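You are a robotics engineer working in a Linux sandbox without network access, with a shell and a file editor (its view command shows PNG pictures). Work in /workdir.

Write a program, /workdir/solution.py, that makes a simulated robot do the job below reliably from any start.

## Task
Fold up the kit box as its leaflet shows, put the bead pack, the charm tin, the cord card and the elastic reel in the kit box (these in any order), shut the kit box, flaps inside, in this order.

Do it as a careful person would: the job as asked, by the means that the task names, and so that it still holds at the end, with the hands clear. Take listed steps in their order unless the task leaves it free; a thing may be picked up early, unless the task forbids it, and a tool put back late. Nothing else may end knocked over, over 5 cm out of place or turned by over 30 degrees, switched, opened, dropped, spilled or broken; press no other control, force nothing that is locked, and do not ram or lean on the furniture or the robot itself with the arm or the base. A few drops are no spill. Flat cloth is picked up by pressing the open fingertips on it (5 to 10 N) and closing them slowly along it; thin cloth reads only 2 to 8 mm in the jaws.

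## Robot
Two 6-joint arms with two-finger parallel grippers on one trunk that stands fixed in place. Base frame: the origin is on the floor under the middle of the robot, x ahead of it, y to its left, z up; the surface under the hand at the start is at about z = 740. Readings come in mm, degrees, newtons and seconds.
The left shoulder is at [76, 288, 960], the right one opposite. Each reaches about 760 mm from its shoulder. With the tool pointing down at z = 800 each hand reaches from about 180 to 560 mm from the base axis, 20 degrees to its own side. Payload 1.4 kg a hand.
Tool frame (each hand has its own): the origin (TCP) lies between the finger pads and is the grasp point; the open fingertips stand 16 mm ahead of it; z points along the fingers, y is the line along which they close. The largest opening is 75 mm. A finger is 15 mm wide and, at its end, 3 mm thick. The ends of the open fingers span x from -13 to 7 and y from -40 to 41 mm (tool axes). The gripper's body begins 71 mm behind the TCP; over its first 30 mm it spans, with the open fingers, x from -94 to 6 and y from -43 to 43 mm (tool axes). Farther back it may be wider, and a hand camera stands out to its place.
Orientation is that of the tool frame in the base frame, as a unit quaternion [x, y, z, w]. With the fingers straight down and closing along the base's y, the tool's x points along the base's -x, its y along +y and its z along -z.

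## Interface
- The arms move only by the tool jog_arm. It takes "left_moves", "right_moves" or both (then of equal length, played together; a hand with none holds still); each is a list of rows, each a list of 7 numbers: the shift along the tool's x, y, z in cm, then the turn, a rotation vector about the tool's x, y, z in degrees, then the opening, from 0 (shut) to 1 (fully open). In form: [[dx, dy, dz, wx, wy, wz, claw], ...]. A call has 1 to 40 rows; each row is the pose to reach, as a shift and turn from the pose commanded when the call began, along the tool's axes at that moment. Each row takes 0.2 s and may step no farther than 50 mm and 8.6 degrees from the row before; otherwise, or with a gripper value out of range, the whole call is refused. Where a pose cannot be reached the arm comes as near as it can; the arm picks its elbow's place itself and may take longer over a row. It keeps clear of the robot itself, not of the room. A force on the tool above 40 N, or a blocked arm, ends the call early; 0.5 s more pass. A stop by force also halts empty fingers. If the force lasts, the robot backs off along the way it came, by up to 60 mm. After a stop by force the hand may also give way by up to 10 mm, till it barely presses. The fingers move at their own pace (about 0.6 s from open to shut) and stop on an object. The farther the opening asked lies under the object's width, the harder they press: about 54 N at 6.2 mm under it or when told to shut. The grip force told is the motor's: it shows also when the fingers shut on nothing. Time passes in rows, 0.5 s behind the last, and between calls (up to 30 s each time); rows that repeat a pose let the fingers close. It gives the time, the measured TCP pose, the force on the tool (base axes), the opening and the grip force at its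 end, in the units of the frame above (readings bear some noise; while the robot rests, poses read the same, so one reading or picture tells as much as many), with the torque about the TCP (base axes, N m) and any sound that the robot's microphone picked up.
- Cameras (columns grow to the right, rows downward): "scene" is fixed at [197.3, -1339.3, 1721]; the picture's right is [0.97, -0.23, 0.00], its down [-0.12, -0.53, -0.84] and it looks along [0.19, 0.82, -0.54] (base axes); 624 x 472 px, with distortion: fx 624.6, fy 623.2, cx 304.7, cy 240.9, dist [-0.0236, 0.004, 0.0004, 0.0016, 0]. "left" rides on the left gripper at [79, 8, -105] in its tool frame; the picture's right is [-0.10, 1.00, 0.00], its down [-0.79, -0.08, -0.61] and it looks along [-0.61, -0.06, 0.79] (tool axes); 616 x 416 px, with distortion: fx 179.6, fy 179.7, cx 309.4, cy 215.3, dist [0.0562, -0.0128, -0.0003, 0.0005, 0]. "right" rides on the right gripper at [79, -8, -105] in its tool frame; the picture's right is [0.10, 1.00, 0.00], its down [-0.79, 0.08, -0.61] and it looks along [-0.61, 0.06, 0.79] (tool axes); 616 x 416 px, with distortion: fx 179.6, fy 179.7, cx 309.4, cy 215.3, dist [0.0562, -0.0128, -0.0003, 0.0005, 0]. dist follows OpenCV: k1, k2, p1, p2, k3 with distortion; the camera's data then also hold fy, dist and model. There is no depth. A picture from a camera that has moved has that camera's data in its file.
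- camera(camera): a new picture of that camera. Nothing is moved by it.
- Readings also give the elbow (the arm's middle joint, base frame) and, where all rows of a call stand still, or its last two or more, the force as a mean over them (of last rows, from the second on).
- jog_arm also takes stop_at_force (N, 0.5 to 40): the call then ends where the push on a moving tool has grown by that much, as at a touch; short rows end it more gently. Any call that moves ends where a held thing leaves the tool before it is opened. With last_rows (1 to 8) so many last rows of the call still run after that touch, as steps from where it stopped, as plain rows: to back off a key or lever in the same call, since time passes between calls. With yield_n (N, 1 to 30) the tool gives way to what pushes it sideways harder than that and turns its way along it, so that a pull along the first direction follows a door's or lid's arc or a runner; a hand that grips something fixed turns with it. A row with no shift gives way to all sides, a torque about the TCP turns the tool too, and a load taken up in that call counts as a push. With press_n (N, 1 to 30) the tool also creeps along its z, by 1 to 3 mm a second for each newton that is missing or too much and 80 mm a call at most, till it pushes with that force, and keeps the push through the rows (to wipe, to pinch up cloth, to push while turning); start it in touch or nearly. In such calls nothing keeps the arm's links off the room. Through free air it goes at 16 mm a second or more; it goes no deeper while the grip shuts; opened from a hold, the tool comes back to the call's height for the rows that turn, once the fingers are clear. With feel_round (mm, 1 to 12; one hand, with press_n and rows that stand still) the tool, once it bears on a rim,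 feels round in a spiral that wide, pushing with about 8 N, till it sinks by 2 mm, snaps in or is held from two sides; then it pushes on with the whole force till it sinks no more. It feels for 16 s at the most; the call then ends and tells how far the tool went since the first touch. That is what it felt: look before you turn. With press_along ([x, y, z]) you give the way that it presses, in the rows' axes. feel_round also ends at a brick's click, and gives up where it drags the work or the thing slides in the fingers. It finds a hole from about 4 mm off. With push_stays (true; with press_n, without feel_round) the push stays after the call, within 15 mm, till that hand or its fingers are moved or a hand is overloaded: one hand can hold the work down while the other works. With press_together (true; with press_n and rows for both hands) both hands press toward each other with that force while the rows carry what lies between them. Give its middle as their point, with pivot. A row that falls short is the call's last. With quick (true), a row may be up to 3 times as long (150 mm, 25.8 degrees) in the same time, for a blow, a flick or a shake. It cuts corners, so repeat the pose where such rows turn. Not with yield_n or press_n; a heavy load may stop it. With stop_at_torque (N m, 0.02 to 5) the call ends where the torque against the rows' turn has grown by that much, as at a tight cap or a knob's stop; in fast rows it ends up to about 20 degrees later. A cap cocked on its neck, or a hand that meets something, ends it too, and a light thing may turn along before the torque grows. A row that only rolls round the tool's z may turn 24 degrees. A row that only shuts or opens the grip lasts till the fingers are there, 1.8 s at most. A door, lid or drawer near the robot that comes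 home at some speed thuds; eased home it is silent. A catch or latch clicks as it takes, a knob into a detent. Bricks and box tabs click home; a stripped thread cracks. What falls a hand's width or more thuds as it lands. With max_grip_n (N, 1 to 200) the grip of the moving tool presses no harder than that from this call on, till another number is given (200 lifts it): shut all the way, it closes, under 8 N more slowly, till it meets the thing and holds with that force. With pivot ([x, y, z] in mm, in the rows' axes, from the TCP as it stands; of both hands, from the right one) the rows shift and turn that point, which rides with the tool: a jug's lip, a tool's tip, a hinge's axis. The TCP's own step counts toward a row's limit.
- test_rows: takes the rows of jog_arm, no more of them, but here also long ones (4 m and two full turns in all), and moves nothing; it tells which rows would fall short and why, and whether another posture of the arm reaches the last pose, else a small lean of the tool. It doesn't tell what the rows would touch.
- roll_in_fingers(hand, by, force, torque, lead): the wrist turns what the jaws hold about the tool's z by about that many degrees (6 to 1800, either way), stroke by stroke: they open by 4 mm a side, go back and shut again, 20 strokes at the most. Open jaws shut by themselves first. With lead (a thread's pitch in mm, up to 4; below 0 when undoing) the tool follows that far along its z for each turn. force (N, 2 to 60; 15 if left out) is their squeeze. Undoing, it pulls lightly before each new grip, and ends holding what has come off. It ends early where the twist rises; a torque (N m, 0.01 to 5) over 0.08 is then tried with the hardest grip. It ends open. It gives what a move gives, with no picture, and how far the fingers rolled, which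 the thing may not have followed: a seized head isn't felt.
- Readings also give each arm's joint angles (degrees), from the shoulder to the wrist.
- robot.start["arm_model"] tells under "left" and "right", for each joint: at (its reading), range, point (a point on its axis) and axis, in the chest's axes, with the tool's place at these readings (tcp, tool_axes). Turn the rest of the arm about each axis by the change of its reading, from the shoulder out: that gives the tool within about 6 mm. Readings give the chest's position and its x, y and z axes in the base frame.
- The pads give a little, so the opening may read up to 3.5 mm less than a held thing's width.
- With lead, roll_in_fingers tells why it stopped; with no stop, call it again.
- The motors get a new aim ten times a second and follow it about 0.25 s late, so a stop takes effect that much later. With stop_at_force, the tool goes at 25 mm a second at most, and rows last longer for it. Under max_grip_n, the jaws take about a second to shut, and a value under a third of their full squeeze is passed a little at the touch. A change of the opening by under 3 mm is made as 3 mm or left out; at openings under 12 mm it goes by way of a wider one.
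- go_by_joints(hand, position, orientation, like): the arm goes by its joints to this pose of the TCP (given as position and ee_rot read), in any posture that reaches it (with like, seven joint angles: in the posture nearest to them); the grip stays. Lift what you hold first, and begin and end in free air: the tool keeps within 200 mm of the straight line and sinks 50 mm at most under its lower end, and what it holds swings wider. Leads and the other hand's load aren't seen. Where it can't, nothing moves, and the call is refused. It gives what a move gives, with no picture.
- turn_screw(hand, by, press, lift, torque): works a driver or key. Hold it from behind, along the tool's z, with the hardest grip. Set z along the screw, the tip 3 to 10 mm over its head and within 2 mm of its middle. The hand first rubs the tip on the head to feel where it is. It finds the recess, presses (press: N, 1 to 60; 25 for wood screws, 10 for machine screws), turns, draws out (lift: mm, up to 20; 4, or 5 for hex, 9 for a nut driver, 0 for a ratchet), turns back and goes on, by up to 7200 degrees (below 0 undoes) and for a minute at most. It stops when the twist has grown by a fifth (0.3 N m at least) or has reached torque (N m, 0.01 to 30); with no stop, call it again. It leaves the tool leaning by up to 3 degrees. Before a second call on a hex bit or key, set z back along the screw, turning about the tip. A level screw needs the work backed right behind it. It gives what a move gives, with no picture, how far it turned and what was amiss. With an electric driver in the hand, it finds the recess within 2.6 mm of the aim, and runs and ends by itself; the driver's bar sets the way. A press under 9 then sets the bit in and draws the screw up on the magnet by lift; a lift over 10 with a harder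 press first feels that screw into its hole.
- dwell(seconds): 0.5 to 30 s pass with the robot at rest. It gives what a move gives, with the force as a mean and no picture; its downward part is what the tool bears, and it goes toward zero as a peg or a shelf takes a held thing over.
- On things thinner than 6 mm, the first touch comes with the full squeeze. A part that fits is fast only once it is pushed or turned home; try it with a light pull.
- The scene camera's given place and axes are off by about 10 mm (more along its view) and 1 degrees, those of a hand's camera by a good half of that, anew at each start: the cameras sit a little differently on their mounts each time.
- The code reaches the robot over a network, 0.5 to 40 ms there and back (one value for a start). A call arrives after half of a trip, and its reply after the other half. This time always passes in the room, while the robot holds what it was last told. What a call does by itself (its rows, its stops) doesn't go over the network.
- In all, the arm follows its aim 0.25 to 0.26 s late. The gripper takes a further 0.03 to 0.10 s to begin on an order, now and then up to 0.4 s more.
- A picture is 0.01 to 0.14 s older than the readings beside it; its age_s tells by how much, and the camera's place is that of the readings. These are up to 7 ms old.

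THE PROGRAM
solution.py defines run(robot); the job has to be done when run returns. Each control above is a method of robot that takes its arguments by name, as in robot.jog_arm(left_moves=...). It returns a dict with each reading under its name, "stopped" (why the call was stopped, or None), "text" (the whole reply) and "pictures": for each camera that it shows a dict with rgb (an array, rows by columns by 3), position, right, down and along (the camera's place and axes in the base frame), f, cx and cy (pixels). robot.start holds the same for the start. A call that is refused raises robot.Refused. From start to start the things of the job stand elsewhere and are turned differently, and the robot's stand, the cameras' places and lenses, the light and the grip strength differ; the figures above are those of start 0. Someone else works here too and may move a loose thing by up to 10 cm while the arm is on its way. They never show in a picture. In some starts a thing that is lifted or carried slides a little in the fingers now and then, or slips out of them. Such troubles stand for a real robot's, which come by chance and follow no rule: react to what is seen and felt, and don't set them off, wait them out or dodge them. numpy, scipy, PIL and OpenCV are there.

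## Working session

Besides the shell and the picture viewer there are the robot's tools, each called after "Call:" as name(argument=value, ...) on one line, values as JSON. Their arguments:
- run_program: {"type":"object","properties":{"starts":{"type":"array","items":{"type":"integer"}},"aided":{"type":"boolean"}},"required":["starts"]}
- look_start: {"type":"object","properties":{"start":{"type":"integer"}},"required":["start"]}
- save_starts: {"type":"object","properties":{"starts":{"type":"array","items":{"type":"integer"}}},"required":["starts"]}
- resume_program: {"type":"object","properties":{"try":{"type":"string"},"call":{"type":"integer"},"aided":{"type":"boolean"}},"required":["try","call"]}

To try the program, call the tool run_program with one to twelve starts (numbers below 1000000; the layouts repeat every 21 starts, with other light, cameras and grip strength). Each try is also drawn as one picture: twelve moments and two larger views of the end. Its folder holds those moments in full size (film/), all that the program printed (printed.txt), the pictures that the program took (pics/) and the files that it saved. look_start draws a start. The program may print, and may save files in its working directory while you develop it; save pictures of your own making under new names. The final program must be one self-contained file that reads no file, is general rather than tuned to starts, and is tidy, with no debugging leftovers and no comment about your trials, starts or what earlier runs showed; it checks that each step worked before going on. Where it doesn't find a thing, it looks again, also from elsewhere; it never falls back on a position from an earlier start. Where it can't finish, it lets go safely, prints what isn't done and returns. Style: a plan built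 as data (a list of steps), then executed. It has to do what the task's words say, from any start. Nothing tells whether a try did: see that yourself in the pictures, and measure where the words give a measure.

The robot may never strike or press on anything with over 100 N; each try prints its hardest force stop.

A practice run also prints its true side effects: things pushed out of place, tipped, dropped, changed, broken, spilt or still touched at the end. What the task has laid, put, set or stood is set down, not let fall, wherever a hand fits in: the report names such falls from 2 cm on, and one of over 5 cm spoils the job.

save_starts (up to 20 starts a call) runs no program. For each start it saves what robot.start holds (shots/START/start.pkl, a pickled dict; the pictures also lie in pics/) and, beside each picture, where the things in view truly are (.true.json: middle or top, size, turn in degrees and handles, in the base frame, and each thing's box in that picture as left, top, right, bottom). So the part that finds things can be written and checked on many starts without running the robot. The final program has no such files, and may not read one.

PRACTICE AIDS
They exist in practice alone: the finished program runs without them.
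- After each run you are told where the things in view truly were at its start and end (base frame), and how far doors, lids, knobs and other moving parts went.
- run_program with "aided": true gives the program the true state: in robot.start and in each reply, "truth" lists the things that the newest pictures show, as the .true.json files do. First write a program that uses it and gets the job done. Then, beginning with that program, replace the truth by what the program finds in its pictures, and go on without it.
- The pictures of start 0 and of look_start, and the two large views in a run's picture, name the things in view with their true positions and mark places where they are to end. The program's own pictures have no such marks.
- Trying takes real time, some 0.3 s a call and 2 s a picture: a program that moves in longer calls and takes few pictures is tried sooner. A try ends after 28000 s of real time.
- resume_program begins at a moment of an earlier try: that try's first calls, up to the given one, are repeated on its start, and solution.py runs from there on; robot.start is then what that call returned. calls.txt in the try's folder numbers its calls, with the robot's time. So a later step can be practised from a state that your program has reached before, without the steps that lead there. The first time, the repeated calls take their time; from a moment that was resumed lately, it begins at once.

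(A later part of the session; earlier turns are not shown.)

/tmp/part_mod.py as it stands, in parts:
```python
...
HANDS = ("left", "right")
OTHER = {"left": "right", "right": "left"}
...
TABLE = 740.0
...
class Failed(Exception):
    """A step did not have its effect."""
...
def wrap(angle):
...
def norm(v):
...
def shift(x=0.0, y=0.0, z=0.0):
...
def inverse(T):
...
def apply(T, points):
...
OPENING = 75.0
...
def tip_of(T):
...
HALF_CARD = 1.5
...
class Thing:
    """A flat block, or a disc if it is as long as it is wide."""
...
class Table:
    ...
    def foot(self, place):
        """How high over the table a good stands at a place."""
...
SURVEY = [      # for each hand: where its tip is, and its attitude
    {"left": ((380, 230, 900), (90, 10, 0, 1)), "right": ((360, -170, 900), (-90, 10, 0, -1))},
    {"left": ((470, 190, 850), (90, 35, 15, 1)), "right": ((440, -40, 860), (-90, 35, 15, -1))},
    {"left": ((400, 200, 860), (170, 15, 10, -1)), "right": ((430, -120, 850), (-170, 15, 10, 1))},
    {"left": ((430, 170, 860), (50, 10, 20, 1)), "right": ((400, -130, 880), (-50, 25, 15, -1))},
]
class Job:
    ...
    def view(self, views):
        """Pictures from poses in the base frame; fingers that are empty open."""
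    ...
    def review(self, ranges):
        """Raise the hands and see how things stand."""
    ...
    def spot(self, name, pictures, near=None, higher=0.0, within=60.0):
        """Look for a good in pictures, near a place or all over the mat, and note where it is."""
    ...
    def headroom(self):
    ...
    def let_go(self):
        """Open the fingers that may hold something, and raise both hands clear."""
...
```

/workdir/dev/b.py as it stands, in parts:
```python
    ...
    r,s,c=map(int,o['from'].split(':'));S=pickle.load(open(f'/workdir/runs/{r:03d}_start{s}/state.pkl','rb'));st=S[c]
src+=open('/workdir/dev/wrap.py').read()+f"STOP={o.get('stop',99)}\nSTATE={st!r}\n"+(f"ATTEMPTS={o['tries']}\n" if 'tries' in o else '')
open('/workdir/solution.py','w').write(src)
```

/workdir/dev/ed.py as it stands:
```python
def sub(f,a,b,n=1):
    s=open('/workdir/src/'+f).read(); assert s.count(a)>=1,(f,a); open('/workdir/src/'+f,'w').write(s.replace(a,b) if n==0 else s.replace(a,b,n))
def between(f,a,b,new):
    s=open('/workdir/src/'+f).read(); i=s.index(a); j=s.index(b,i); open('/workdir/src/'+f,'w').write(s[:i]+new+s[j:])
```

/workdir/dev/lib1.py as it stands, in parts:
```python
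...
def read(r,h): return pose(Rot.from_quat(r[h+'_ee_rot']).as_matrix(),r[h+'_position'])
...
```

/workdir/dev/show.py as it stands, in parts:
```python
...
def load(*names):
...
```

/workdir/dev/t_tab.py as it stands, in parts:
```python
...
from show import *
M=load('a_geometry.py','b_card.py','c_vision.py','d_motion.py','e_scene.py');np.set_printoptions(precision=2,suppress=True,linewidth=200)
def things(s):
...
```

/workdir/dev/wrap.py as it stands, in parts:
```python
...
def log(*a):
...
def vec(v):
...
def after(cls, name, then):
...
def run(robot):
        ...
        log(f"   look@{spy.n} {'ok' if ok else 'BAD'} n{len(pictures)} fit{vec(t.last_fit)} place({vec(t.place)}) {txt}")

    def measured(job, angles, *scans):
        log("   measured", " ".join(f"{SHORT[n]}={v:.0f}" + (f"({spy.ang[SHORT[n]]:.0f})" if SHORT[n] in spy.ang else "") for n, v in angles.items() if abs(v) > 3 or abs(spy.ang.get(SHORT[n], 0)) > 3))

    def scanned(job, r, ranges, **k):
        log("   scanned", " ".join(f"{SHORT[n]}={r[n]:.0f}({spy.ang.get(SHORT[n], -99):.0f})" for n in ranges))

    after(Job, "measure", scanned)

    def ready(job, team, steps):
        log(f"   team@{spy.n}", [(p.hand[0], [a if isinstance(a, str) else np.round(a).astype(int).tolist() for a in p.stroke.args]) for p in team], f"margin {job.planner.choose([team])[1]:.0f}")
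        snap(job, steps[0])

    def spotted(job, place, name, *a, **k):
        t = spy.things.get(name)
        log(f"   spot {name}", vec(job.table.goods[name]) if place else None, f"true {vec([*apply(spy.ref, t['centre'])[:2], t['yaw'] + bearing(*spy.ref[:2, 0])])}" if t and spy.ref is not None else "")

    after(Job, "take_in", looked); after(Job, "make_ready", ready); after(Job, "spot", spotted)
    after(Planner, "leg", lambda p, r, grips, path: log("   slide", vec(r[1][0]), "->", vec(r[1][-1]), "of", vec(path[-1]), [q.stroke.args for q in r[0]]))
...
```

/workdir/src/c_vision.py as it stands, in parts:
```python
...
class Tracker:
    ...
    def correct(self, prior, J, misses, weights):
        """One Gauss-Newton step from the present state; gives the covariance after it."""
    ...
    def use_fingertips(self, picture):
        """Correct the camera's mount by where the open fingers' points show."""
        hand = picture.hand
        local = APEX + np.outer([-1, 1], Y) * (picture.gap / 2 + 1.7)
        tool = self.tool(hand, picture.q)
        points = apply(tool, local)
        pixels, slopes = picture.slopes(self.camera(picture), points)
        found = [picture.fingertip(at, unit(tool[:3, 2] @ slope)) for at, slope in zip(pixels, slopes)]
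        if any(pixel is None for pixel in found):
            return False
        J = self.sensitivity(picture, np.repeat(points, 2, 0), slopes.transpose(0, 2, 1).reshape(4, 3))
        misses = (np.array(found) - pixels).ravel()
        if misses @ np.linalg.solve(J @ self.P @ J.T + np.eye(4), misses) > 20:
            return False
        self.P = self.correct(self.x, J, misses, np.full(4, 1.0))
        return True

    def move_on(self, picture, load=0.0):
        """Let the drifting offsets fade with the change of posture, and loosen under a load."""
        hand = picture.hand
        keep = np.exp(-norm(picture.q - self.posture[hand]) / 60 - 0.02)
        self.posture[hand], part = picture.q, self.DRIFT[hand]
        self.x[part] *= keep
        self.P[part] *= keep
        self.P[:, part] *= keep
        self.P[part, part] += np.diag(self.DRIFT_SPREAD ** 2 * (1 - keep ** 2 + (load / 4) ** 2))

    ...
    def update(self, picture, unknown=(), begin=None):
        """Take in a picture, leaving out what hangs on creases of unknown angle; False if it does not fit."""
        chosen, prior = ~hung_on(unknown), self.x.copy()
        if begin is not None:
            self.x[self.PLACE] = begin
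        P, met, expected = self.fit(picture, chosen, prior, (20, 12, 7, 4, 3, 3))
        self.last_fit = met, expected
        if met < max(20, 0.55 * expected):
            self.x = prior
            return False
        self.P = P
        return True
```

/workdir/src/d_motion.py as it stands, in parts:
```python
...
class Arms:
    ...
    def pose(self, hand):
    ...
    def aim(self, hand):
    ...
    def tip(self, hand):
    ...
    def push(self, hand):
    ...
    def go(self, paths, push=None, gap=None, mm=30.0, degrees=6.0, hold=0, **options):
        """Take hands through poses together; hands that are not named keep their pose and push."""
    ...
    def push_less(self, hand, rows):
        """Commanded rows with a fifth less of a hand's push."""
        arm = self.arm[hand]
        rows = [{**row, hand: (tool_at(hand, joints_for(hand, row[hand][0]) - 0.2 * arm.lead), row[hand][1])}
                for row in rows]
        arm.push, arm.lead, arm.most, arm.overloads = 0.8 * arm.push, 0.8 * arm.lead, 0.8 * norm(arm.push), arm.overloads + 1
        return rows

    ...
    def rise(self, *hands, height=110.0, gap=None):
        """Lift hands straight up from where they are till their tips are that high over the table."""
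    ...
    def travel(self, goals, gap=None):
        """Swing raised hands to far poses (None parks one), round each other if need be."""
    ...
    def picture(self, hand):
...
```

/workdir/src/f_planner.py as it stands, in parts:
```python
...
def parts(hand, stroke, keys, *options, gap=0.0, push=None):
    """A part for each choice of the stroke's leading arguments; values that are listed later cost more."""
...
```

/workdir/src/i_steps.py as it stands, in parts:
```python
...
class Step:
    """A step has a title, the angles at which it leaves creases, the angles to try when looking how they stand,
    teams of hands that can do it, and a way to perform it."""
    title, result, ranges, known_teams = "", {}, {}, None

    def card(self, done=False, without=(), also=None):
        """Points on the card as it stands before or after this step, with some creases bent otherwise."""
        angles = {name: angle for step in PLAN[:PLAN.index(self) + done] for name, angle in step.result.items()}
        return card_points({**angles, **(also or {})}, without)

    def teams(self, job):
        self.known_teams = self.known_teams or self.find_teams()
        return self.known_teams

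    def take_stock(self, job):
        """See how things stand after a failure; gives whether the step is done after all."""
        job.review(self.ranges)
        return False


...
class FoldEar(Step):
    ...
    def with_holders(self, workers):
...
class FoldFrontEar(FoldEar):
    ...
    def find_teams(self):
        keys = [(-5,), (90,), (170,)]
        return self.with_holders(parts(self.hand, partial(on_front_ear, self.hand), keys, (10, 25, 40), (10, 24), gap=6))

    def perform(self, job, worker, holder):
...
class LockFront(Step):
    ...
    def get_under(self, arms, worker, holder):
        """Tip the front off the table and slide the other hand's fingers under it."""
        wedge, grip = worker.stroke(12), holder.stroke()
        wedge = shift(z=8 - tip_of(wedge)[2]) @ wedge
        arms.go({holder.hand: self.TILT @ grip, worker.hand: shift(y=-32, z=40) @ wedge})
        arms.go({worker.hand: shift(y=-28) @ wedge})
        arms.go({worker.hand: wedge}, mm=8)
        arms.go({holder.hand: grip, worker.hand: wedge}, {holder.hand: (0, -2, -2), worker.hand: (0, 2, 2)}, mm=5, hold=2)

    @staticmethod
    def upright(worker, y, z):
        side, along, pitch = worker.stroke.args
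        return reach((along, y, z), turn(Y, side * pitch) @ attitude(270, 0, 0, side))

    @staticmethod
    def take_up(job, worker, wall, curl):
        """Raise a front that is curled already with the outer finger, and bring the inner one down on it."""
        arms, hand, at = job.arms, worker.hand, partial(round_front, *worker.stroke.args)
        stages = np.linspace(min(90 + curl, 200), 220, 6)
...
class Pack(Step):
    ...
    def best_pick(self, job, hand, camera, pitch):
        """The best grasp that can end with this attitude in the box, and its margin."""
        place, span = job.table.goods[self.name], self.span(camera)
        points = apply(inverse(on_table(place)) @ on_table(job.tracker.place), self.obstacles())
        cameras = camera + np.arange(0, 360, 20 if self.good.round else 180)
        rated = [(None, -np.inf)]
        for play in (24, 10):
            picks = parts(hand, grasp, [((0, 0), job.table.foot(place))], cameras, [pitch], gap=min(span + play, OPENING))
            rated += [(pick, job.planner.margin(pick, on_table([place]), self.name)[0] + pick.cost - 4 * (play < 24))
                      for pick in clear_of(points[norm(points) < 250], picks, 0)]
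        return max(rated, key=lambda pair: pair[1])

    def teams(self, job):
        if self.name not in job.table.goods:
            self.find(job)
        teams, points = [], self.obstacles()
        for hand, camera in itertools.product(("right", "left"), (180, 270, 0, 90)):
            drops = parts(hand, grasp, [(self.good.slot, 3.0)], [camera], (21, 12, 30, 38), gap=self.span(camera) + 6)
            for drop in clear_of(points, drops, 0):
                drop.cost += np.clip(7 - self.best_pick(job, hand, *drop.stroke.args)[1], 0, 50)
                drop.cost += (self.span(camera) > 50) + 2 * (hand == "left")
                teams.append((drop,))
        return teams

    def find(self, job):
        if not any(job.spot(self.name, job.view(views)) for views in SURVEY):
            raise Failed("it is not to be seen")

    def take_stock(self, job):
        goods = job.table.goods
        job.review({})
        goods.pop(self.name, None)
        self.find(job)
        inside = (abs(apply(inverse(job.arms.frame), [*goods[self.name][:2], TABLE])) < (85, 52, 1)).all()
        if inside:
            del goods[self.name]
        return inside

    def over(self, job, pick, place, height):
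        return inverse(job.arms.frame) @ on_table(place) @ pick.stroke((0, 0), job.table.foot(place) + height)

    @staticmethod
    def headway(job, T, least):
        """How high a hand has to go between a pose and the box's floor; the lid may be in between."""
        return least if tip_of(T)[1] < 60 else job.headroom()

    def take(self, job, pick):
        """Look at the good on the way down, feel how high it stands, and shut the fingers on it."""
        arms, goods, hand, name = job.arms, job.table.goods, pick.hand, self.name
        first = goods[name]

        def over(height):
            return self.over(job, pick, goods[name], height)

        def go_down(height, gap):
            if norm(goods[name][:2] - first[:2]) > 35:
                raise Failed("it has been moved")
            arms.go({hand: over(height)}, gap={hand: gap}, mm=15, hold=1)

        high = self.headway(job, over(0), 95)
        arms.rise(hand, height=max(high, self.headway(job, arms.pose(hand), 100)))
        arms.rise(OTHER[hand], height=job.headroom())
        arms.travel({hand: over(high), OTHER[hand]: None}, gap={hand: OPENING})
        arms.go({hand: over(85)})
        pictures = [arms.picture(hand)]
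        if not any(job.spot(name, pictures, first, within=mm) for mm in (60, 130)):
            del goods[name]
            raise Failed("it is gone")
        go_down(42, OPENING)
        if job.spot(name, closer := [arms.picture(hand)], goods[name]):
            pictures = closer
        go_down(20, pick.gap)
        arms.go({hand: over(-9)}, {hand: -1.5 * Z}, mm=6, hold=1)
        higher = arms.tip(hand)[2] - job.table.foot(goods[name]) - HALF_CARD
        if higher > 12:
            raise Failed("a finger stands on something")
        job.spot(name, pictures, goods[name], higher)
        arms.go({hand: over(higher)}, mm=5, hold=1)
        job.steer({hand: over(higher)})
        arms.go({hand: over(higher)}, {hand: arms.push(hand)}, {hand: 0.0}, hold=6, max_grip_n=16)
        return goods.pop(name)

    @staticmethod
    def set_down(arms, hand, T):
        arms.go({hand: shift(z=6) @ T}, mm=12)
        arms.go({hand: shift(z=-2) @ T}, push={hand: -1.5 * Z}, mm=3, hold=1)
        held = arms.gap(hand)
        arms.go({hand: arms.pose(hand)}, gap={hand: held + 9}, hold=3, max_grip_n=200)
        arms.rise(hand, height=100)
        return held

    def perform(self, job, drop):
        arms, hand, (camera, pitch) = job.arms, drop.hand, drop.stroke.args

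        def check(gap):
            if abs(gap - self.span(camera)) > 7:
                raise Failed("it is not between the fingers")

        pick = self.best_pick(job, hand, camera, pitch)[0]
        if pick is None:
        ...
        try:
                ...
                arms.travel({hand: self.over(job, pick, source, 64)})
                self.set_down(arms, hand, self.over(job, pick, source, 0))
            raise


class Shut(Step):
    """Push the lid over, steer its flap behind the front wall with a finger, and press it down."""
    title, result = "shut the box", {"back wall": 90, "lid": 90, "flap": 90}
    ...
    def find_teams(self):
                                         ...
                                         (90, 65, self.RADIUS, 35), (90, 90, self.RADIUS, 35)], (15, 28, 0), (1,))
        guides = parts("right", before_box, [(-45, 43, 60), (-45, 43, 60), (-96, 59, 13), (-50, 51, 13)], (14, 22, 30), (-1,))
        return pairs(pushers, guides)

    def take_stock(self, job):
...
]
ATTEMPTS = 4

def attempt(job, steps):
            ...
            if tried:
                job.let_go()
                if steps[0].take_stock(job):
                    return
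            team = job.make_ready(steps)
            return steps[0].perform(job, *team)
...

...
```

```bash
cd /workdir && cat src/f_planner.py src/g_strokes.py; awk 'length>120{print FILENAME": "FNR": "length}' src/*.py
```

```text
# ---------------------------------------------------------------- choosing how and where to work

ENOUGH, AMPLE = 4.0, 11.0       # margins, in degrees of a joint or mm of room
TRUNK = 185.0                   # the robot's body ends behind this x


@dataclass(eq=False)
class Part:
    """One way for a hand to do its part of a step: a function that gives its poses, and the telling ones."""
    hand: str
    stroke: object
    poses: np.ndarray
    cost: float = 0.0
    gap: float = 0.0
    push: object = None     # the force that it has to exert


def parts(hand, stroke, keys, *options, gap=0.0, push=None):
    """A part for each choice of the stroke's leading arguments; values that are listed later cost more."""
    found = []
    for choice in itertools.product(*map(enumerate, options)):
        ranks, values = zip(*choice)
        bound = partial(stroke, *values)
        found.append(Part(hand, bound, np.array([bound(*key) for key in keys]), 0.4 * sum(ranks), gap, push))
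    return found


def card_points(angles, without=()):
    """Points on the card in the box frame, but for some panels."""
    owners, points = np.r_[RIM_OWNER, FACE_OWNER], np.vstack([RIM_POINT, FACE_POINT])
    keep = ~np.isin(owners, [NAMES.index(name) for name in without])
    return carried(np.array(list(fold(angles).values())), owners[keep], points[keep])


def clear_of(points, options, room=3.0):
    """Those parts in which the hand stays off the table and off those points that stand up from it."""
    def gap_to(part, T):
        local, balls = apply(inverse(T), points[points[:, 2] > 8]), BALLS[part.hand][:-3]
        x, y, back = local[:, 0], abs(local[:, 1]), APEX[2] - local[:, 2]
        fingers = np.max([x - 7, 0.73 * (-x - 0.93 * back), y - part.gap / 2 - 3 - 0.23 * back, -back, back - 87], 0)
        body = norm(local[:, None] - balls[:, :3]) - balls[:, 3]
        return np.r_[fingers, body.ravel(), apply(T, balls[:, :3])[:, 2] - balls[:, 3]].min()

    return [part for part in options if min(gap_to(part, T) for T in part.poses) > room]


def pairs(firsts, seconds, room=12.0):
    """Those pairs of parts in which the two hands stay apart."""
    def apart(a, b):
        left, right = (a, b) if a.hand == "left" else (b, a)
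        return min(hands_apart(*poses) for poses in zip(*np.broadcast_arrays(left.poses, right.poses)))

    return [(a, b) for a in firsts for b in seconds if apart(a, b) > room]


def in_batches(function, places):
    """Rate many places a few at a time, which saves memory."""
    return np.concatenate([function(places[k:k + 500]) for k in range(0, len(places), 500)], -1)


class Planner:
    """Rates teams of parts at places of the box, and finds the way to a better place."""
    STEP = np.array([15.0, 15.0, 7.5])

    def __init__(self, tracker, table):
        self.tracker, self.table = tracker, table

    def margin(self, part, frames, but=None):
        """How far a part stays from the arm's limits and from knocking into things, at each frame."""
        T = frames[:, None] @ part.poses
        q = self.tracker.joints(part.hand, T)
        margin = joint_slack(q).min(1)
        near = margin > -5
        balls = np.vstack([BALLS[part.hand], [[*(APEX + side * part.gap / 2 * Y), 5] for side in (-1, 1)]])
        centres = balls[:, :3] @ T[near, :, :3, :3].swapaxes(-1, -2) + T[near, :, None, :3, 3]
        room = np.minimum(self.table.room(centres, but), centres[..., 0] - TRUNK) - balls[:, 3]
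        support = np.where(centres[..., 2] < TABLE + 4, self.table.from_edge(centres) - 10, AMPLE)
        margin[near] = np.minimum(margin[near], np.minimum(room, support).min((1, 2)))
        if part.push is not None:
            push = (frames[near, :3, :3] @ part.push)[:, None]
            load = strain(part.hand, q[near], push)
            lead = (1 + FLEX) * give(part.hand, q[near], push / np.maximum(load, 1)[..., None])[0]
            room = links(part.hand, q[near] + lead)[..., -2:, 0] - BULK[-2:] - TRUNK + 12
            margin[near] = np.min([margin[near], 30 * (1.25 - load.max(1)), room.min((1, 2))], 0)
        return np.minimum(margin, AMPLE) - part.cost

    def sweep(self, part, frames):
        """The arm's links at each frame and pose, both where they are and where they are told to be in order to push."""
        q = self.tracker.joints(part.hand, frames[:, None] @ part.poses)
        lead = 0 if part.push is None else give(part.hand, q, (frames[:, :3, :3] @ part.push)[:, None])[0]
        return links(part.hand, np.stack([q, q + lead], 1))

    def rate(self, teams, places):
        """The margin of each team at each place."""
        frames = on_table(np.reshape(places, (-1, 3)))
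        margins = {part: self.margin(part, frames) for part in {part for team in teams for part in team}}
        sweeps = {part: self.sweep(part, frames) for part in margins if len(teams[0]) > 1}
        rated = np.array([np.min([margins[part] for part in team], 0) for team in teams], "f4")
        for team, row in zip(teams, rated):
            row -= 0.05 * sum(part.cost for part in team)
            if sweeps:
                apart = arms_apart(*(sweeps[part][row > -3] for part in team))
                row[row > -3] = np.minimum(row[row > -3], apart.min((1, 2), initial=np.inf) / 3)
        return rated

    def best(self, teams, places):
        """The margin of the best team at each place."""
        return in_batches(lambda some: self.rate(teams, some).max(0), places)

    def choose(self, teams):
        """The best team where the box is now, and its margin."""
        margins = self.rate(teams, self.tracker.place)[:, 0]
        return teams[margins.argmax()], margins.max()

    def freedom(self, places):
        """How far the box stays from things, and its floor from tipping over the table's edge."""
        frames = on_table(places)
        outline = card_points(self.tracker.angles)[:len(RIM_POINT):5]
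        world = np.vstack([outline, grid((-96, 96), (-64, 64), [0])]) @ frames[:, :3, :3].swapaxes(1, 2)
        world += frames[:, None, :3, 3]
        return np.minimum(self.table.room(world).min(1) * 0.8, self.table.from_edge(world[:, -4:]).min(1) + 15)

    def route(self, grips, coming):
        """Places along which to slide the box, by any of these grips, to where the coming steps' teams can work."""
        here = self.tracker.place
        first, last = (np.round((np.array(end) - here) / self.STEP) for end in ((320, -90, -150), (620, 430, 75)))
        ranges = [np.arange(min(a, 0), max(b, 0) + 1) for a, b in zip(first, last)]
        cells = grid(*ranges)
        places, start = here + cells * self.STEP, np.flatnonzero(~cells.any(1))[0]
        freedom = in_batches(self.freedom, places)
        nodes = np.flatnonzero(freedom > min(freedom[start], 6) - 3)
        nodes = nodes[(self.best(grips, places[nodes]) > 1) | (nodes == start)]
        places, freedom, start = places[nodes], freedom[nodes], np.searchsorted(nodes, start)
        a, b = cKDTree(cells[nodes]).query_pairs(1.8, output_type="ndarray").T
        toll = 1 + np.square(np.maximum(24 - freedom, 0) / 4)
        lengths = norm((places[a] - places[b]) * (1, 1, 3)) * (toll[a] + toll[b]) / 2
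        costs, before = sparse.csgraph.dijkstra(sparse.coo_matrix((lengths, (a, b)), (len(nodes),) * 2),
                                                False, start, True)
        goals = np.flatnonzero(np.isfinite(costs) & (freedom > min(10, freedom[np.isfinite(costs)].max() - 1)))
        margin = self.best(next(coming), places[goals])
        keep = margin >= min(ENOUGH + 3, margin.max() - 1)
        goals, margin = goals[keep], margin[keep]
        for teams in coming:
            joint = np.minimum(margin, self.best(teams, places[goals]))
            if joint.max() < ENOUGH + 2:
                break
            goals, margin = goals[joint >= ENOUGH + 2], joint[joint >= ENOUGH + 2]
        path = [goals[np.argmax(50 * margin + 4 * np.minimum(freedom[goals], 30) - costs[goals])]]
        while path[-1] != start:
            path.append(before[path[-1]])
        path = places[path[::-1]]
        path[1:-1] = (path[:-2] + 2 * path[1:-1] + path[2:]) / 4
        return path

    def leg(self, grips, path):
        """The grip that gets farthest along a path, and that much of the path."""
        margins = np.minimum.accumulate(self.rate(grips, path), 1)
        count = max((margins > min(0.5, margins[:, 1].max() - 0.5)).sum(1).max(), 2)
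        return grips[margins[:, count - 1].argmax()], path[:count]


# ---------------------------------------------------------------- the hands' poses, in the box frame

OUTWARD = {"left": 180.0, "right": 0.0}     # the bearing of each hand's own side of the box


def pressing(point, toward, lean, pitch, side, height=0.0):
    """Shut fingers over a point of the flat card."""
    return reach([*point, HALF_CARD + height], attitude(toward, lean, pitch, side))


def holders(hand, points, toward):
    ways = (toward, toward + 40, toward - 40)
    return parts(hand, pressing, [()], points, ways, (32, 18), (10, 32), (1, -1), push=-8.5 * Z)


def radial(name, angle):
    return cos(angle) * PANELS[name].outward + sin(angle) * Z


def astride(name, along, pitch, side, inside, roll, gap):
    """Jaws across a crease: one finger stands on the card that far inside it, and the hand rolls about that finger."""
    panel = PANELS[name]
    foot = panel.hinge + along * panel.axis - inside * panel.outward + HALF_CARD * Z
    return reach(foot, attitude(bearing(*panel.outward[:2]), -roll, pitch, side), -side * gap / 2)


def at_back_ear(hand, roll, pitch, angle, radius=39.0):
    """Shut fingers behind a back ear.

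    At first they are low and lean away from its top edge: pushed high up, the side would lean in and jam the ear.
    """
    s, height = SIGN[hand], np.interp(angle, [25, 90], [13, 30])
    camera = 270 - s * np.interp(angle, [0, 150], [roll, 0])
    lean = np.interp(angle, [50, 140], [27 - 0.14 * roll + 0.6 * pitch, 15])
    point = np.array([s * (96.5 + 0.1 * height - radius * sin(angle)), 61 + radius * cos(angle), height])
    R = turn(Y, s * lean) @ facing(camera, pitch)
    return reach(point + APEX[0] * R[:, 0], R)


def on_front_ear(hand, begin, pitch, angle):
    """Fingers astride a front ear, with the camera toward its crease from the angle `begin` on."""
    s = SIGN[hand]
    point = (s * (100 - 36 * sin(angle)), -61 - 36 * cos(angle), 27)
    return reach(point, facing(90 - s * max(angle, begin), pitch))


def on_side(hand, camera, along, pitch, out=0.0):
    """Fingers astride a side that stands."""
    return reach((SIGN[hand] * (96.5 + out), along, 19), facing(camera, pitch))


def front_contact(along, stage):
    """Where and which way to push the inner wall: up to stage 90 the front rises, then it rolls in."""
    wall, top = min(stage, 90), np.interp(stage, [90, 115, 195, 270], [90, 104, 180, 171])
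    ahead = partial(radial, "front wall")
    way, radius = ahead(stage + 90), np.interp(stage, [10, 70, 100], [24, 30, 33])
    point = (along, -64, HALF_CARD) + 43 * ahead(wall) + 7 * ahead(min(stage, top)) + radius * ahead(stage)
    return point - np.interp(wall, [10, 55], [15, 3]) * way, way


def front_force(stage):
    return np.interp(stage, [100, 120, 190, 215], [2.5, 5, 5, 8])


def front_lean(stage):
    return np.interp(stage, [50, 90, 135, 180, 225], [50, 35, 30, 15, 0])


def front_gap(stage):
    """The opening that keeps the outer finger behind the front wall while the inner one rolls."""
    return np.interp(stage, [40, 85, 150, 180, 210, 250], [0, 44, 50, 43, 39, 22]) * (stage > 52)


def at_front(side, along, pitch, stage):
    R = turn(Y, side * pitch * np.clip((stage - 50) / 80, 0, 1)) @ attitude(270, front_lean(stage), 0, side)
    return reach(front_contact(along, stage)[0] + 2.5 * R[:, 0], R, -side * (front_gap(stage) / 2 + HALF_CARD))


def round_front(side, along, pitch, stage, wall=90.0, spare=0.0):
    """Jaws round a curled front, and their opening: one fingertip is behind the wall, one on the inner wall."""
    def outer(angle):
        return (along, -64, HALF_CARD) + 28 * radial("front wall", angle) - 2 * radial("front wall", angle + 90)

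    span = front_contact(along, stage)[0] - outer(90)
    gap = min(norm(span) + spare, OPENING)
    R = turn(Y, side * pitch) @ attitude(270, np.clip(bearing(*span[1:]), 0, 48), 0, side)
    return reach(outer(wall), R, side * gap / 2), gap


def on_flap(along, pitch, side, slope, flap=52.0, out=0.0):
    """Fingers astride the flap while the lid is lifted to a slope, which bends mostly the back wall's crease."""
    lid, flap = np.interp(slope, [0, 22, 100], [0, 10, 15]), flap - np.interp(slope, [50, 85], [0, 12])
    place = fold({"back wall": slope - lid, "lid": lid, "flap": flap})["flap"]
    return reach(apply(place, (along, 241 + out, HALF_CARD)), attitude(90, 90 - slope - flap, pitch, side))


def on_lid(pitch, side, wall, lid, radius, lean, off=0.0):
    """Shut fingers on the lid's outer face, or off it, while the back wall and the lid stand at these angles."""
    point = apply(fold({"back wall": wall, "lid": lid})["lid"], (0, 107 + radius, -off))
    return reach(point, attitude(90, lean, pitch, side))


def before_box(pitch, side, y, z, lean):
    """Shut fingers that lean away from the box's front."""
    return reach((0, y, z), attitude(270, lean, pitch, side))


def grasp(camera, pitch, point=(0, 0), foot=0.0):
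    """Fingers round a good that stands at a point."""
    offset = (9 * sin(pitch - 21) - 5) * np.array([cos(camera), sin(camera)])
    return reach([*(point - offset), foot + 3.5], facing(camera, pitch))


def side_grips():
    """Ways to slide the box by its left side without touching the ears."""
    ears = card_points({"left side": 90, "left front ear": 90, "left back ear": 90}, ["left side"])
    grips = parts("left", on_side, [()], ["left"], (270, 90), (10, -15), (10, -15, 30), gap=48)
    return [(part,) for part in clear_of(ears, grips, 11)]


def flat_grips():
    """Ways to slide the flat blank under two fingertips, pressed on its ears or wings."""
    spots = [np.array([s * x, y]) for s in (-1, 1) for x, y in ((118, -86), (118, 86), (108, 178))]
    teams = []
    for toward in range(0, 360, 45):
        lefts, rights = ([parts(hand, pressing, [()], [spot], [way], [12], [24], [side])[0] for spot in spots]
                         for hand, way, side in (("left", toward, 1), ("right", toward + 180, -1)))
        teams += [(lefts[i], rights[j]) for i, j in itertools.permutations(range(len(spots)), 2)
                  if (spots[i] - spots[j]) @ (cos(toward), sin(toward)) > 130]
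    return teams


src/d_motion.py: 166: 125
src/f_planner.py: 88: 121
src/i_steps.py: 147: 121
src/i_steps.py: 183: 122
src/i_steps.py: 372: 122
src/i_steps.py: 494: 126
```

```bash
cd /workdir && cat > /tmp/e1.py <<'E'
import sys; sys.path.insert(0,'dev')
from ed import *
I='i_steps.py'
sub(I,'''    """A step has a title, the angles at which it leaves creases, the angles to try when looking how they stand,
    teams of hands that can do it, and a way to perform it."""
''','''    """One step of the job.

    `result` holds the angles at which it leaves creases and `ranges` the angles to try when looking how they stand.
    `find_teams` lists the ways for the hands to do it; `perform` does it in one of them and checks the effect.
    """
''')
sub(I,'''        return self.with_holders(parts(self.hand, partial(on_front_ear, self.hand), keys, (10, 25, 40), (10, 24), gap=6))
''','''        workers = parts(self.hand, partial(on_front_ear, self.hand), keys, (10, 25, 40), (10, 24), gap=6)
        return self.with_holders(workers)
''')
sub(I,'''        arms.go({holder.hand: grip, worker.hand: wedge}, {holder.hand: (0, -2, -2), worker.hand: (0, 2, 2)}, mm=5, hold=2)
''','''        pushes = {holder.hand: (0, -2, -2), worker.hand: (0, 2, 2)}
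        arms.go({holder.hand: grip, worker.hand: wedge}, pushes, mm=5, hold=2)
''')
sub(I,'''        rated = [(None, -np.inf)]
        for play in (24, 10):
            picks = parts(hand, grasp, [((0, 0), job.table.foot(place))], cameras, [pitch], gap=min(span + play, OPENING))
''','''        keys, rated = [((0, 0), job.table.foot(place))], [(None, -np.inf)]
        for play in (24, 10):
            picks = parts(hand, grasp, keys, cameras, [pitch], gap=min(span + play, OPENING))
''')
sub(I,'''        guides = parts("right", before_box, [(-45, 43, 60), (-45, 43, 60), (-96, 59, 13), (-50, 51, 13)], (14, 22, 30), (-1,))
''','''        guides = parts("right", before_box, [(-45, 43, 60), (-45, 43, 60), (-96, 59, 13), (-50, 51, 13)],
                       (14, 22, 30), (-1,))
''')
sub(I,'''        if self.name not in job.table.goods:
            self.find(job)
''','''        if self.name not in job.table.goods and not self.find(job):
            raise Failed("it is not to be seen")
''')
s=open('src/'+I).read()
a=s.index('    def find(self, job):'); b=s.index('    def over(self, job, pick, place, height):')
s=s[:a]+'''    def find(self, job):
        """Look for the good all over the mat, from one pair of poses after another; gives whether it was seen."""
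        job.table.goods.pop(self.name, None)
        return any(job.spot(self.name, job.view(views)) for views in SURVEY)

    def packed(self, job):
        """Whether the good was last seen on the box's floor, where it no longer lies in anything's way."""
        x, y, _ = apply(inverse(job.arms.frame), [*job.table.goods[self.name][:2], TABLE])
        inside = abs(x) < 85 and abs(y) < 52
        if inside:
            del job.table.goods[self.name]
        return inside

    def take_stock(self, job):
        job.review({})
        if not self.find(job):
            raise Failed("it is not to be seen")
        return self.packed(job)

'''+s[b:]
a=s.index('    def take(self, job, pick):'); b=s.index('    @staticmethod\n    def set_down')
s=s[:a]+'''    def take(self, job, pick):
        """Look at the good on the way down, feel how high it stands, and shut the fingers on it low down."""
        arms, goods, hand, name = job.arms, job.table.goods, pick.hand, self.name
        first, pictures = goods[name], []

        def over(height):
            return self.over(job, pick, goods[name], height)

        def go_to(height, gap):
            if norm(goods[name][:2] - first[:2]) > 35:
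                raise Failed("it has been moved")
            arms.go({hand: over(height)}, gap={hand: gap}, mm=15, hold=1)

        def seen_from(height, *distances):
            go_to(height, OPENING)
            pictures[:] = [arms.picture(hand)]
            return any(job.spot(name, pictures, goods[name], within=mm) for mm in distances)

        high = self.headway(job, over(0), 95)
        arms.rise(hand, height=max(high, self.headway(job, arms.pose(hand), 100)))
        arms.rise(OTHER[hand], height=job.headroom())
        arms.travel({hand: over(high), OTHER[hand]: None}, gap={hand: OPENING})
        if not (seen_from(85, 60, 130) and (seen_from(42, 60) or seen_from(85, 60, 130))):
            raise Failed("it is gone")
        go_to(20, pick.gap)
        lag = (tip_of(arms.aim(hand)) - arms.tip(hand)) * (1, 1, 0)
        arms.go({hand: shift(*lag) @ over(-9)}, {hand: -1.5 * Z}, mm=6, hold=1)
        higher = arms.tip(hand)[2] - job.table.foot(goods[name]) - HALF_CARD
        if higher > 12:
            raise Failed("a finger stands on something")
        job.spot(name, pictures, goods[name], higher)
        arms.go({hand: shift(*lag) @ over(higher + 10)}, mm=6)
        arms.go({hand: shift(*lag) @ over(higher - 1.5)}, mm=4, hold=1)
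        arms.go({hand: arms.aim(hand)}, gap={hand: 0.0}, hold=6, max_grip_n=16)
        return goods.pop(name)

'''+s[b:]
open('src/'+I,'w').write(s)
sub(I,'''        arms.go({hand: shift(z=-2) @ T}, push={hand: -1.5 * Z}, mm=3, hold=1)''','''        arms.go({hand: shift(z=-4) @ T}, push={hand: -1.5 * Z}, mm=3, hold=1)''')
sub(I,'''                self.set_down(arms, hand, self.over(job, pick, source, 0))
            raise
''','''                self.set_down(arms, hand, self.over(job, pick, source, 0))
            raise
        slot = apply(arms.frame, [*self.good.slot, 0])
        if (job.spot(self.name, [arms.picture(hand)], slot, 3.0) or self.find(job)) and not self.packed(job):
            raise Failed("it has not stayed in the box")
''')
sub(I,'ATTEMPTS = 4','ATTEMPTS = 5')
sub(I,'''        job.let_go()
    except Failed as trouble:
        print(f"The hands''','''        job.let_go()
        job.arms.rise(*HANDS, height=170)
    except Failed as trouble:
        print(f"The hands''')
sub('d_motion.py','''        arm.push, arm.lead, arm.most, arm.overloads = 0.8 * arm.push, 0.8 * arm.lead, 0.8 * norm(arm.push), arm.overloads + 1
''','''        arm.push, arm.lead = 0.8 * arm.push, 0.8 * arm.lead
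        arm.most, arm.overloads = norm(arm.push), arm.overloads + 1
''')
sub('f_planner.py','''"""The arm's links at each frame and pose, both where they are and where they are told to be in order to push."""''','''"""The arm's links at each frame and pose: where they are, and where they are told to be so as to push."""''')
C='c_vision.py'
sub(C,'''        self.last_fit = met, expected
''','')
sub(C,'''    def move_on(self, picture, load=0.0):
        """Let the drifting offsets fade with the change of posture, and loosen under a load."""''','''    def move_on(self, picture):
        """Let the drifting offsets fade with the change of posture."""''')
sub(C,'''(1 - keep ** 2 + (load / 4) ** 2))''','''(1 - keep ** 2))''')
sub(C,'''        if any(pixel is None for pixel in found):
            return False
''','''        if any(pixel is None for pixel in found):
            return
''')
sub(C,'''        if misses @ np.linalg.solve(J @ self.P @ J.T + np.eye(4), misses) > 20:
            return False
        self.P = self.correct(self.x, J, misses, np.full(4, 1.0))
        return True
''','''        if misses @ np.linalg.solve(J @ self.P @ J.T + np.eye(4), misses) < 20:
            self.P = self.correct(self.x, J, misses, np.ones(4))
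''')
w=open('dev/wrap.py').read()
w=w.replace('''    after(Job, "measure", scanned)
''','''    after(Job, "measure", scanned)
    after(Tracker, "fit", lambda t, r, *a: setattr(t, "last_fit", r[1:]))
    after(Thing, "match", lambda g, r, *a: setattr(Thing, "score", r[1]))
''').replace('''log(f"   spot {name}", vec(job.table.goods[name]) if place else None,''','''log(f"   spot {name}", vec(job.table.goods[name]) if place else None, f"s{Thing.score:.2f}",''')
open('dev/wrap.py','w').write(w)
E
python3 /tmp/e1.py && awk 'length>120{print FILENAME": "FNR": "length}' src/*.py; cat > dev/lint.py <<'E'
import ast,glob,collections,re
src=''.join(open(f).read() for f in sorted(glob.glob('/workdir/src/*.py')));T=ast.parse(src)
uses=collections.Counter([n.id for n in ast.walk(T) if isinstance(n,ast.Name) and isinstance(n.ctx,ast.Load)]+[n.attr for n in ast.walk(T) if isinstance(n,ast.Attribute) and isinstance(n.ctx,ast.Load)])
for n in ast.walk(T):
    if isinstance(n,(ast.FunctionDef,ast.ClassDef)) and not uses[n.name] and not n.name.startswith('__'): print('unused def',n.name)
    if isinstance(n,ast.Attribute) and isinstance(n.ctx,ast.Store) and not uses[n.attr]: print('unused attr',n.attr)
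    if isinstance(n,ast.alias) and not uses[n.asname or n.name]: print('unused import',n.name)
    if isinstance(n,ast.FunctionDef):
        loads={m.id for m in ast.walk(n) if isinstance(m,ast.Name) and isinstance(m.ctx,ast.Load)}
        for v in {m.id for m in ast.walk(n) if isinstance(m,ast.Name) and isinstance(m.ctx,ast.Store)}|{a.arg for a in n.args.args}:
            if v not in loads and v not in('_','self'): print('unused in',n.name,v)
for n in T.body:
    if isinstance(n,ast.Assign):
        for m in ast.walk(n):
            if isinstance(m,ast.Name) and isinstance(m.ctx,ast.Store) and not uses[m.id]: print('unused global',m.id)
import builtins
defined={n.id for n in ast.walk(T) if isinstance(n,ast.Name) and isinstance(n.ctx,ast.Store)}|{n.name for n in ast.walk(T) if isinstance(n,(ast.FunctionDef,ast.ClassDef,ast.ExceptHandler))}|{n.arg for n in ast.walk(T) if isinstance(n,ast.arg)}|{n.asname or n.name for n in ast.walk(T) if isinstance(n,ast.alias)}|set(dir(builtins))
print('undefined',{n.id for n in ast.walk(T) if isinstance(n,ast.Name)}-defined)
print('blank-line oddities',[src[:m.start()].count('\n')+1 for m in re.finditer(r'\n\n\n\n|[^\n]\n\n?(?=# -----)| \n',src)], len(src.splitlines()),'lines')
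E
python3 dev/lint.py
```

```text
unused in teams job
undefined set()
blank-line oddities [] 2286 lines
```

```bash
cd /workdir && cat > /tmp/e2.py <<'E'
import sys; sys.path.insert(0,'dev')
from ed import *
I='i_steps.py'
sub(I,'''ATTEMPTS = 5
''','''ATTEMPTS = 5
TROUBLES = (Failed, ValueError, IndexError)     # where pictures show too little, a fit may also have no solution
''')
sub(I,'''        except Failed as trouble:
            print(f"{steps[0].title}''','''        except TROUBLES as trouble:
            print(f"{steps[0].title}''')
sub(I,'''    except Failed as trouble:
        print(f"Giving up''','''    except TROUBLES as trouble:
        print(f"Giving up''')
E
python3 /tmp/e2.py && python3 dev/lint.py && python3 dev/b.py
python3 -c "import ast;ast.parse(open('solution.py').read())"
```

```text
unused in teams job
undefined set()
blank-line oddities [] 2287 lines
```

Call:
run_program(starts=[168,169,170,175,176,177,178,179,182,183,184,188], aided=true)

```text
start 168: the program ran to its end; ended at 706 s after 481 calls; force stops 0; side effects: none; picture: runs/082_start168/film.png
truly, at the start (base frame, mm): kit box middle [427.0, 132.0, 741.0], turned -103.0 degrees; bead pack middle [616.0, -187.0, 754.0], turned 91.0 degrees; kit box inside top [428.0, 132.0, 743.0], turned -103.0 degrees; charm tin middle [546.0, -188.0, 754.0], turned 91.0 degrees; cord card middle [471.0, -190.0, 754.0], turned 91.0 degrees; elastic reel middle [396.0, -191.0, 754.0], turned 91.0 degrees; kit box right front ear middle [315.0, 37.0, 741.0], turned to -0.0 degrees (shut 90.0, open 0.0); kit box front wall middle [343.0, 151.0, 741.0], turned to -0.0 degrees (shut 90.0, open 0.0); kit box wall top middle [319.0, 157.0, 741.0], turned to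 -0.0 degrees (shut 90.0, open 0.0); kit box inner wall middle [295.0, 162.0, 741.0], turned to 0.0 degrees (shut 90.0, open 0.0); kit box right side middle [401.0, 17.0, 741.0], turned to 0.0 degrees (shut 90.0, open 0.0); kit box right back ear middle [484.0, -1.0, 741.0], turned to 0.0 degrees (shut 90.0, open 0.0); kit box back wall middle [510.0, 114.0, 741.0], turned to -0.0 degrees (shut 90.0, open 0.0); kit box left front ear middle [367.0, 267.0, 741.0], turned to -0.0 degrees (shut 90.0, open 0.0); kit box left side middle [453.0, 248.0, 741.0], turned to 0.0 degrees (shut 90.0, open 0.0); beige goods board middle [506.0, -189.0, 743.0], turned 91.0 degrees
truly, at the end (base frame, mm): kit box middle [489.0, 27.0, 741.0], turned -15.0 degrees; bead pack middle [439.0, 15.0, 751.0], turned 165.0 degrees; kit box inside top [489.0, 28.0, 743.0], turned -15.0 degrees; charm tin middle [546.0, -188.0, 754.0], turned 91.0 degrees; cord card middle [519.0, -10.0, 751.0], turned 165.0 degrees; elastic reel middle [396.0, -191.0, 754.0], turned 91.0 degrees; kit box left lid wing middle [436.0, 183.0, 818.0], turned to 94.6 degrees (shut 90.0, open 0.0); beige goods board middle [506.0, -189.0, 743.0], turned 91.0 degrees; kit box lid flap middle [537.0, 210.0, 856.0], turned to 58.9 degrees (shut 90.0, open 0.0); kit box wall top middle [473.0, -32.0, 785.0], turned to 80.9 degrees (shut 90.0, open 0.0); kit box front wall middle [472.0, -36.0, 763.0], turned to 89.4 degrees (shut 90.0, open 0.0); kit box inner wall middle [474.0, -29.0, 764.0], turned to 98.0 degrees (shut 90.0, open 0.0); kit box lid middle [526.0, 167.0, 803.0], turned to 0.4 degrees (shut 90.0, open 0.0); kit box right side middle [582.0, 2.0, 763.0], turned to 90.1 degrees (shut 90.0, open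 0.0); kit box left back ear middle [434.0, 104.0, 763.0], turned to 89.8 degrees (shut 90.0, open 0.0); kit box left side middle [395.0, 51.0, 763.0], turned to 89.5 degrees (shut 90.0, open 0.0)
truly, parts that move: kit box right front ear turns from 90 (shut) to 0 (open) degrees: -0 at the start, -13.5 to 165.1 on the way, 89.6 at the end; kit box front wall turns from 90 (shut) to 0 (open) degrees: -0 at the start, -0 to 90.7 on the way, 89.4 at the end; kit box wall top turns from 90 (shut) to 0 (open) degrees: -0 at the start, -0 to 98.5 on the way, 80.9 at the end; kit box inner wall turns from 90 (shut) to 0 (open) degrees: 0 at the start, 0 to 109.9 on the way, 98 at the end; kit box right side turns from 90 (shut) to 0 (open) degrees: 0 at the start, 0 to 140.8 on the way, 90.1 at the end; kit box right back ear turns from 90 (shut) to 0 (open) degrees: 0 at the start, -13.4 to 171.9 on the way, 89 at the end; kit box back wall turns from 90 (shut) to 0 (open) degrees: -0 at the start, -0.3 to 77.6 on the way, 37.1 at the end; kit box left front ear turns from 90 (shut) to 0 (open) degrees: -0 at the start, -25.9 to 165.2 on the way, 89.5 at the end
put the charm tin in the box: it is gone
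put the charm tin in the box: it is gone
put the charm tin in the box: it is gone
put the charm tin in the box: it is gone
put the charm tin in the box: it is gone
Giving up: 5 tries did not do it. Not done: put the charm tin in the box; put the elastic reel in the box; shu

start 169: the program ran to its end; ended at 778 s after 514 calls; force stops 0; side effects: none; picture: runs/082_start169/film.png
truly, at the start (base frame, mm): kit box middle [422.0, 62.0, 741.0], turned -123.0 degrees; bead pack middle [338.0, -139.0, 754.0], turned -127.0 degrees; kit box inside top [423.0, 61.0, 743.0], turned -123.0 degrees; charm tin middle [393.0, -182.0, 754.0], turned -127.0 degrees; cord card middle [453.0, -227.0, 754.0], turned -127.0 degrees; elastic reel middle [512.0, -273.0, 754.0], turned -127.0 degrees; kit box right front ear middle [284.0, 10.0, 741.0], turned to -0.0 degrees (shut 90.0, open 0.0); kit box wall top middle [329.0, 122.0, 741.0], turned to -0.0 degrees (shut 90.0, open 0.0); kit box inner wall middle [308.0, 135.0, 741.0], turned to 0.0 degrees (shut 90.0, open 0.0); kit box front wall middle [350.0, 108.0, 741.0], turned to -0.0 degrees (shut 90.0, open 0.0); kit box right side middle [358.0, -37.0, 741.0], turned to 0.0 degrees (shut 90.0, open 0.0); beige goods board middle [425.0, -206.0, 743.0], turned -127.0 degrees; kit box right back ear middle [430.0, -83.0, 741.0], turned to 0.0 degrees (shut 90.0, open 0.0); kit box left front ear middle [412.0, 209.0, 741.0], turned to -0.0 degrees (shut 90.0, open 0.0); kit box back wall middle [494.0, 16.0, 741.0], turned to -0.0 degrees (shut 90.0, open 0.0); kit box right lid wing middle [506.0, -120.0, 741.0], turned to 0.0 degrees (shut 90.0, open 0.0)
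truly, at the end (base frame, mm): kit box middle [448.0, 63.0, 741.0], turned -15.0 degrees; kit box inside top [448.0, 65.0, 743.0], turned -15.0 degrees; kit box lid middle [450.0, 70.0, 784.0], turned to 93.6 degrees (shut 90.0, open 0.0); kit box wall top middle [432.0, 4.0, 785.0], turned to 81.7 degrees (shut 90.0, open 0.0); kit box lid flap middle [435.0, 12.0, 766.0], turned to 85.9 degrees (shut 90.0, open 0.0); kit box front wall middle [432.0, 1.0, 763.0], turned to 89.4 degrees (shut 90.0, open 0.0); kit box inner wall middle [433.0, 8.0, 764.0], turned to 97.2 degrees (shut 90.0, open 0.0); kit box back wall middle [464.0, 126.0, 763.0], turned to 87.1 degrees (shut 90.0, open 0.0); kit box left front ear middle [365.0, 22.0, 763.0], turned to 89.6 degrees (shut 90.0, open 0.0); kit box right side middle [541.0, 39.0, 763.0], turned to 89.6 degrees (shut 90.0, open 0.0); kit box left lid wing middle [362.0, 90.0, 768.0], turned to 97.3 degrees (shut 90.0, open 0.0); kit box left back ear middle [394.0, 140.0, 763.0], turned to 89.4 degrees (shut 90.0, open 0.0); kit box left side middle [355.0, 88.0, 763.0], turned to 90.2 degrees (shut 90.0, open 0.0); beige goods board middle [425.0, -206.0, 743.0], turned -127.0 degrees; box leaflet middle [785.0, 105.0, 873.0], turned -84.0 degrees
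truly, parts that move: kit box right front ear turns from 90 (shut) to 0 (open) degrees: -0 at the start, -9.6 to 164.1 on the way, 89.5 at the end; kit box wall top turns from 90 (shut) to 0 (open) degrees: -0 at the start, -0 to 97.8 on the way, 81.7 at the end; kit box inner wall turns from 90 (shut) to 0 (open) degrees: 0 at the start, 0 to 110.2 on the way, 97.2 at the end; kit box front wall turns from 90 (shut) to 0 (open) degrees: -0 at the start, -0 to 91.4 on the way, 89.4 at the end; kit box right side turns from 90 (shut) to 0 (open) degrees: 0 at the start, 0 to 139 on the way, 89.6 at the end; kit box right back ear turns from 90 (shut) to 0 (open) degrees: 0 at the start, -9.6 to 172 on the way, 89.3 at the end; kit box left front ear turns from 90 (shut) to 0 (open) degrees: -0 at the start, -13.3 to 165.1 on the way, 89.6 at the end; kit box back wall turns from 90 (shut) to 0 (open) degrees: -0 at the start, -0.3 to 90.6 on the way, 87.1 at the end

start 170: the program ran to its end; ended at 816 s after 528 calls; force stops 1, the hardest at 40 N; side effects: none; picture: runs/082_start170/film.png
truly, at the start (base frame, mm): kit box middle [410.0, 123.0, 741.0], turned -111.0 degrees; bead pack middle [255.0, -155.0, 754.0], turned -80.0 degrees; kit box inside top [411.0, 122.0, 743.0], turned -111.0 degrees; charm tin middle [324.0, -143.0, 754.0], turned -80.0 degrees; cord card middle [398.0, -129.0, 754.0], turned -80.0 degrees; elastic reel middle [472.0, -116.0, 754.0], turned -80.0 degrees; kit box right front ear middle [285.0, 45.0, 741.0], turned to -0.0 degrees (shut 90.0, open 0.0); kit box inner wall middle [284.0, 172.0, 741.0], turned to 0.0 degrees (shut 90.0, open 0.0); kit box wall top middle [306.0, 163.0, 741.0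], turned to -0.0 degrees (shut 90.0, open 0.0); kit box front wall middle [330.0, 154.0, 741.0], turned to -0.0 degrees (shut 90.0, open 0.0); kit box right side middle [367.0, 13.0, 741.0], turned to 0.0 degrees (shut 90.0, open 0.0); kit box left front ear middle [370.0, 265.0, 741.0], turned to -0.0 degrees (shut 90.0, open 0.0); kit box right back ear middle [446.0, -18.0, 741.0], turned to 0.0 degrees (shut 90.0, open 0.0); kit box back wall middle [490.0, 92.0, 741.0], turned to -0.0 degrees (shut 90.0, open 0.0); beige goods board middle [364.0, -135.0, 743.0], turned -80.0 degrees; kit box left side middle [452.0, 233.0, 741.0], turned to 0.0 degrees (shut 90.0, open 0.0)
truly, at the end (base frame, mm): kit box middle [426.0, 76.0, 741.0], turned -14.0 degrees; kit box inside top [427.0, 78.0, 743.0], turned -14.0 degrees; kit box wall top middle [412.0, 17.0, 785.0], turned to 85.7 degrees (shut 90.0, open 0.0); kit box lid middle [428.0, 83.0, 783.0], turned to 94.0 degrees (shut 90.0, open 0.0); kit box front wall middle [411.0, 14.0, 763.0], turned to 89.3 degrees (shut 90.0, open 0.0); kit box lid flap middle [414.0, 25.0, 765.0], turned to 85.5 degrees (shut 90.0, open 0.0); kit box inner wall middle [413.0, 21.0, 764.0], turned to 93.3 degrees (shut 90.0, open 0.0); kit box back wall middle [442.0, 140.0, 763.0], turned to 87.2 degrees (shut 90.0, open 0.0); kit box left front ear middle [344.0, 34.0, 763.0], turned to 89.5 degrees (shut 90.0, open 0.0); kit box left back ear middle [370.0, 153.0, 763.0], turned to 89.3 degrees (shut 90.0, open 0.0); kit box left lid wing middle [339.0, 102.0, 767.0], turned to 94.6 degrees (shut 90.0, open 0.0); kit box right side middle [520.0, 54.0, 763.0], turned to 89.6 degrees (shut 90.0, open 0.0); kit box left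 side middle [332.0, 99.0, 763.0], turned to 89.7 degrees (shut 90.0, open 0.0); beige goods board middle [364.0, -135.0, 743.0], turned -80.0 degrees; box leaflet middle [820.0, -10.0, 873.0], turned -89.0 degrees
truly, parts that move: kit box right front ear turns from 90 (shut) to 0 (open) degrees: -0 at the start, -26.3 to 166.1 on the way, 89.5 at the end; kit box inner wall turns from 90 (shut) to 0 (open) degrees: 0 at the start, 0 to 109.9 on the way, 93.3 at the end; kit box wall top turns from 90 (shut) to 0 (open) degrees: -0 at the start, -0 to 97.6 on the way, 85.7 at the end; kit box front wall turns from 90 (shut) to 0 (open) degrees: -0 at the start, -0 to 90.7 on the way, 89.3 at the end; kit box right side turns from 90 (shut) to 0 (open) degrees: 0 at the start, 0 to 145.4 on the way, 89.6 at the end; kit box left front ear turns from 90 (shut) to 0 (open) degrees: -0 at the start, -18.9 to 164 on the way, 89.5 at the end; kit box right back ear turns from 90 (shut) to 0 (open) degrees: 0 at the start, -26.3 to 172 on the way, 89.3 at the end; kit box back wall turns from 90 (shut) to 0 (open) degrees: -0 at the start, -0.2 to 90.6 on the way, 87.2 at the end

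start 175: the program ran to its end; ended at 680 s after 445 calls; force stops 0; side effects: none; picture: runs/082_start175/film.png
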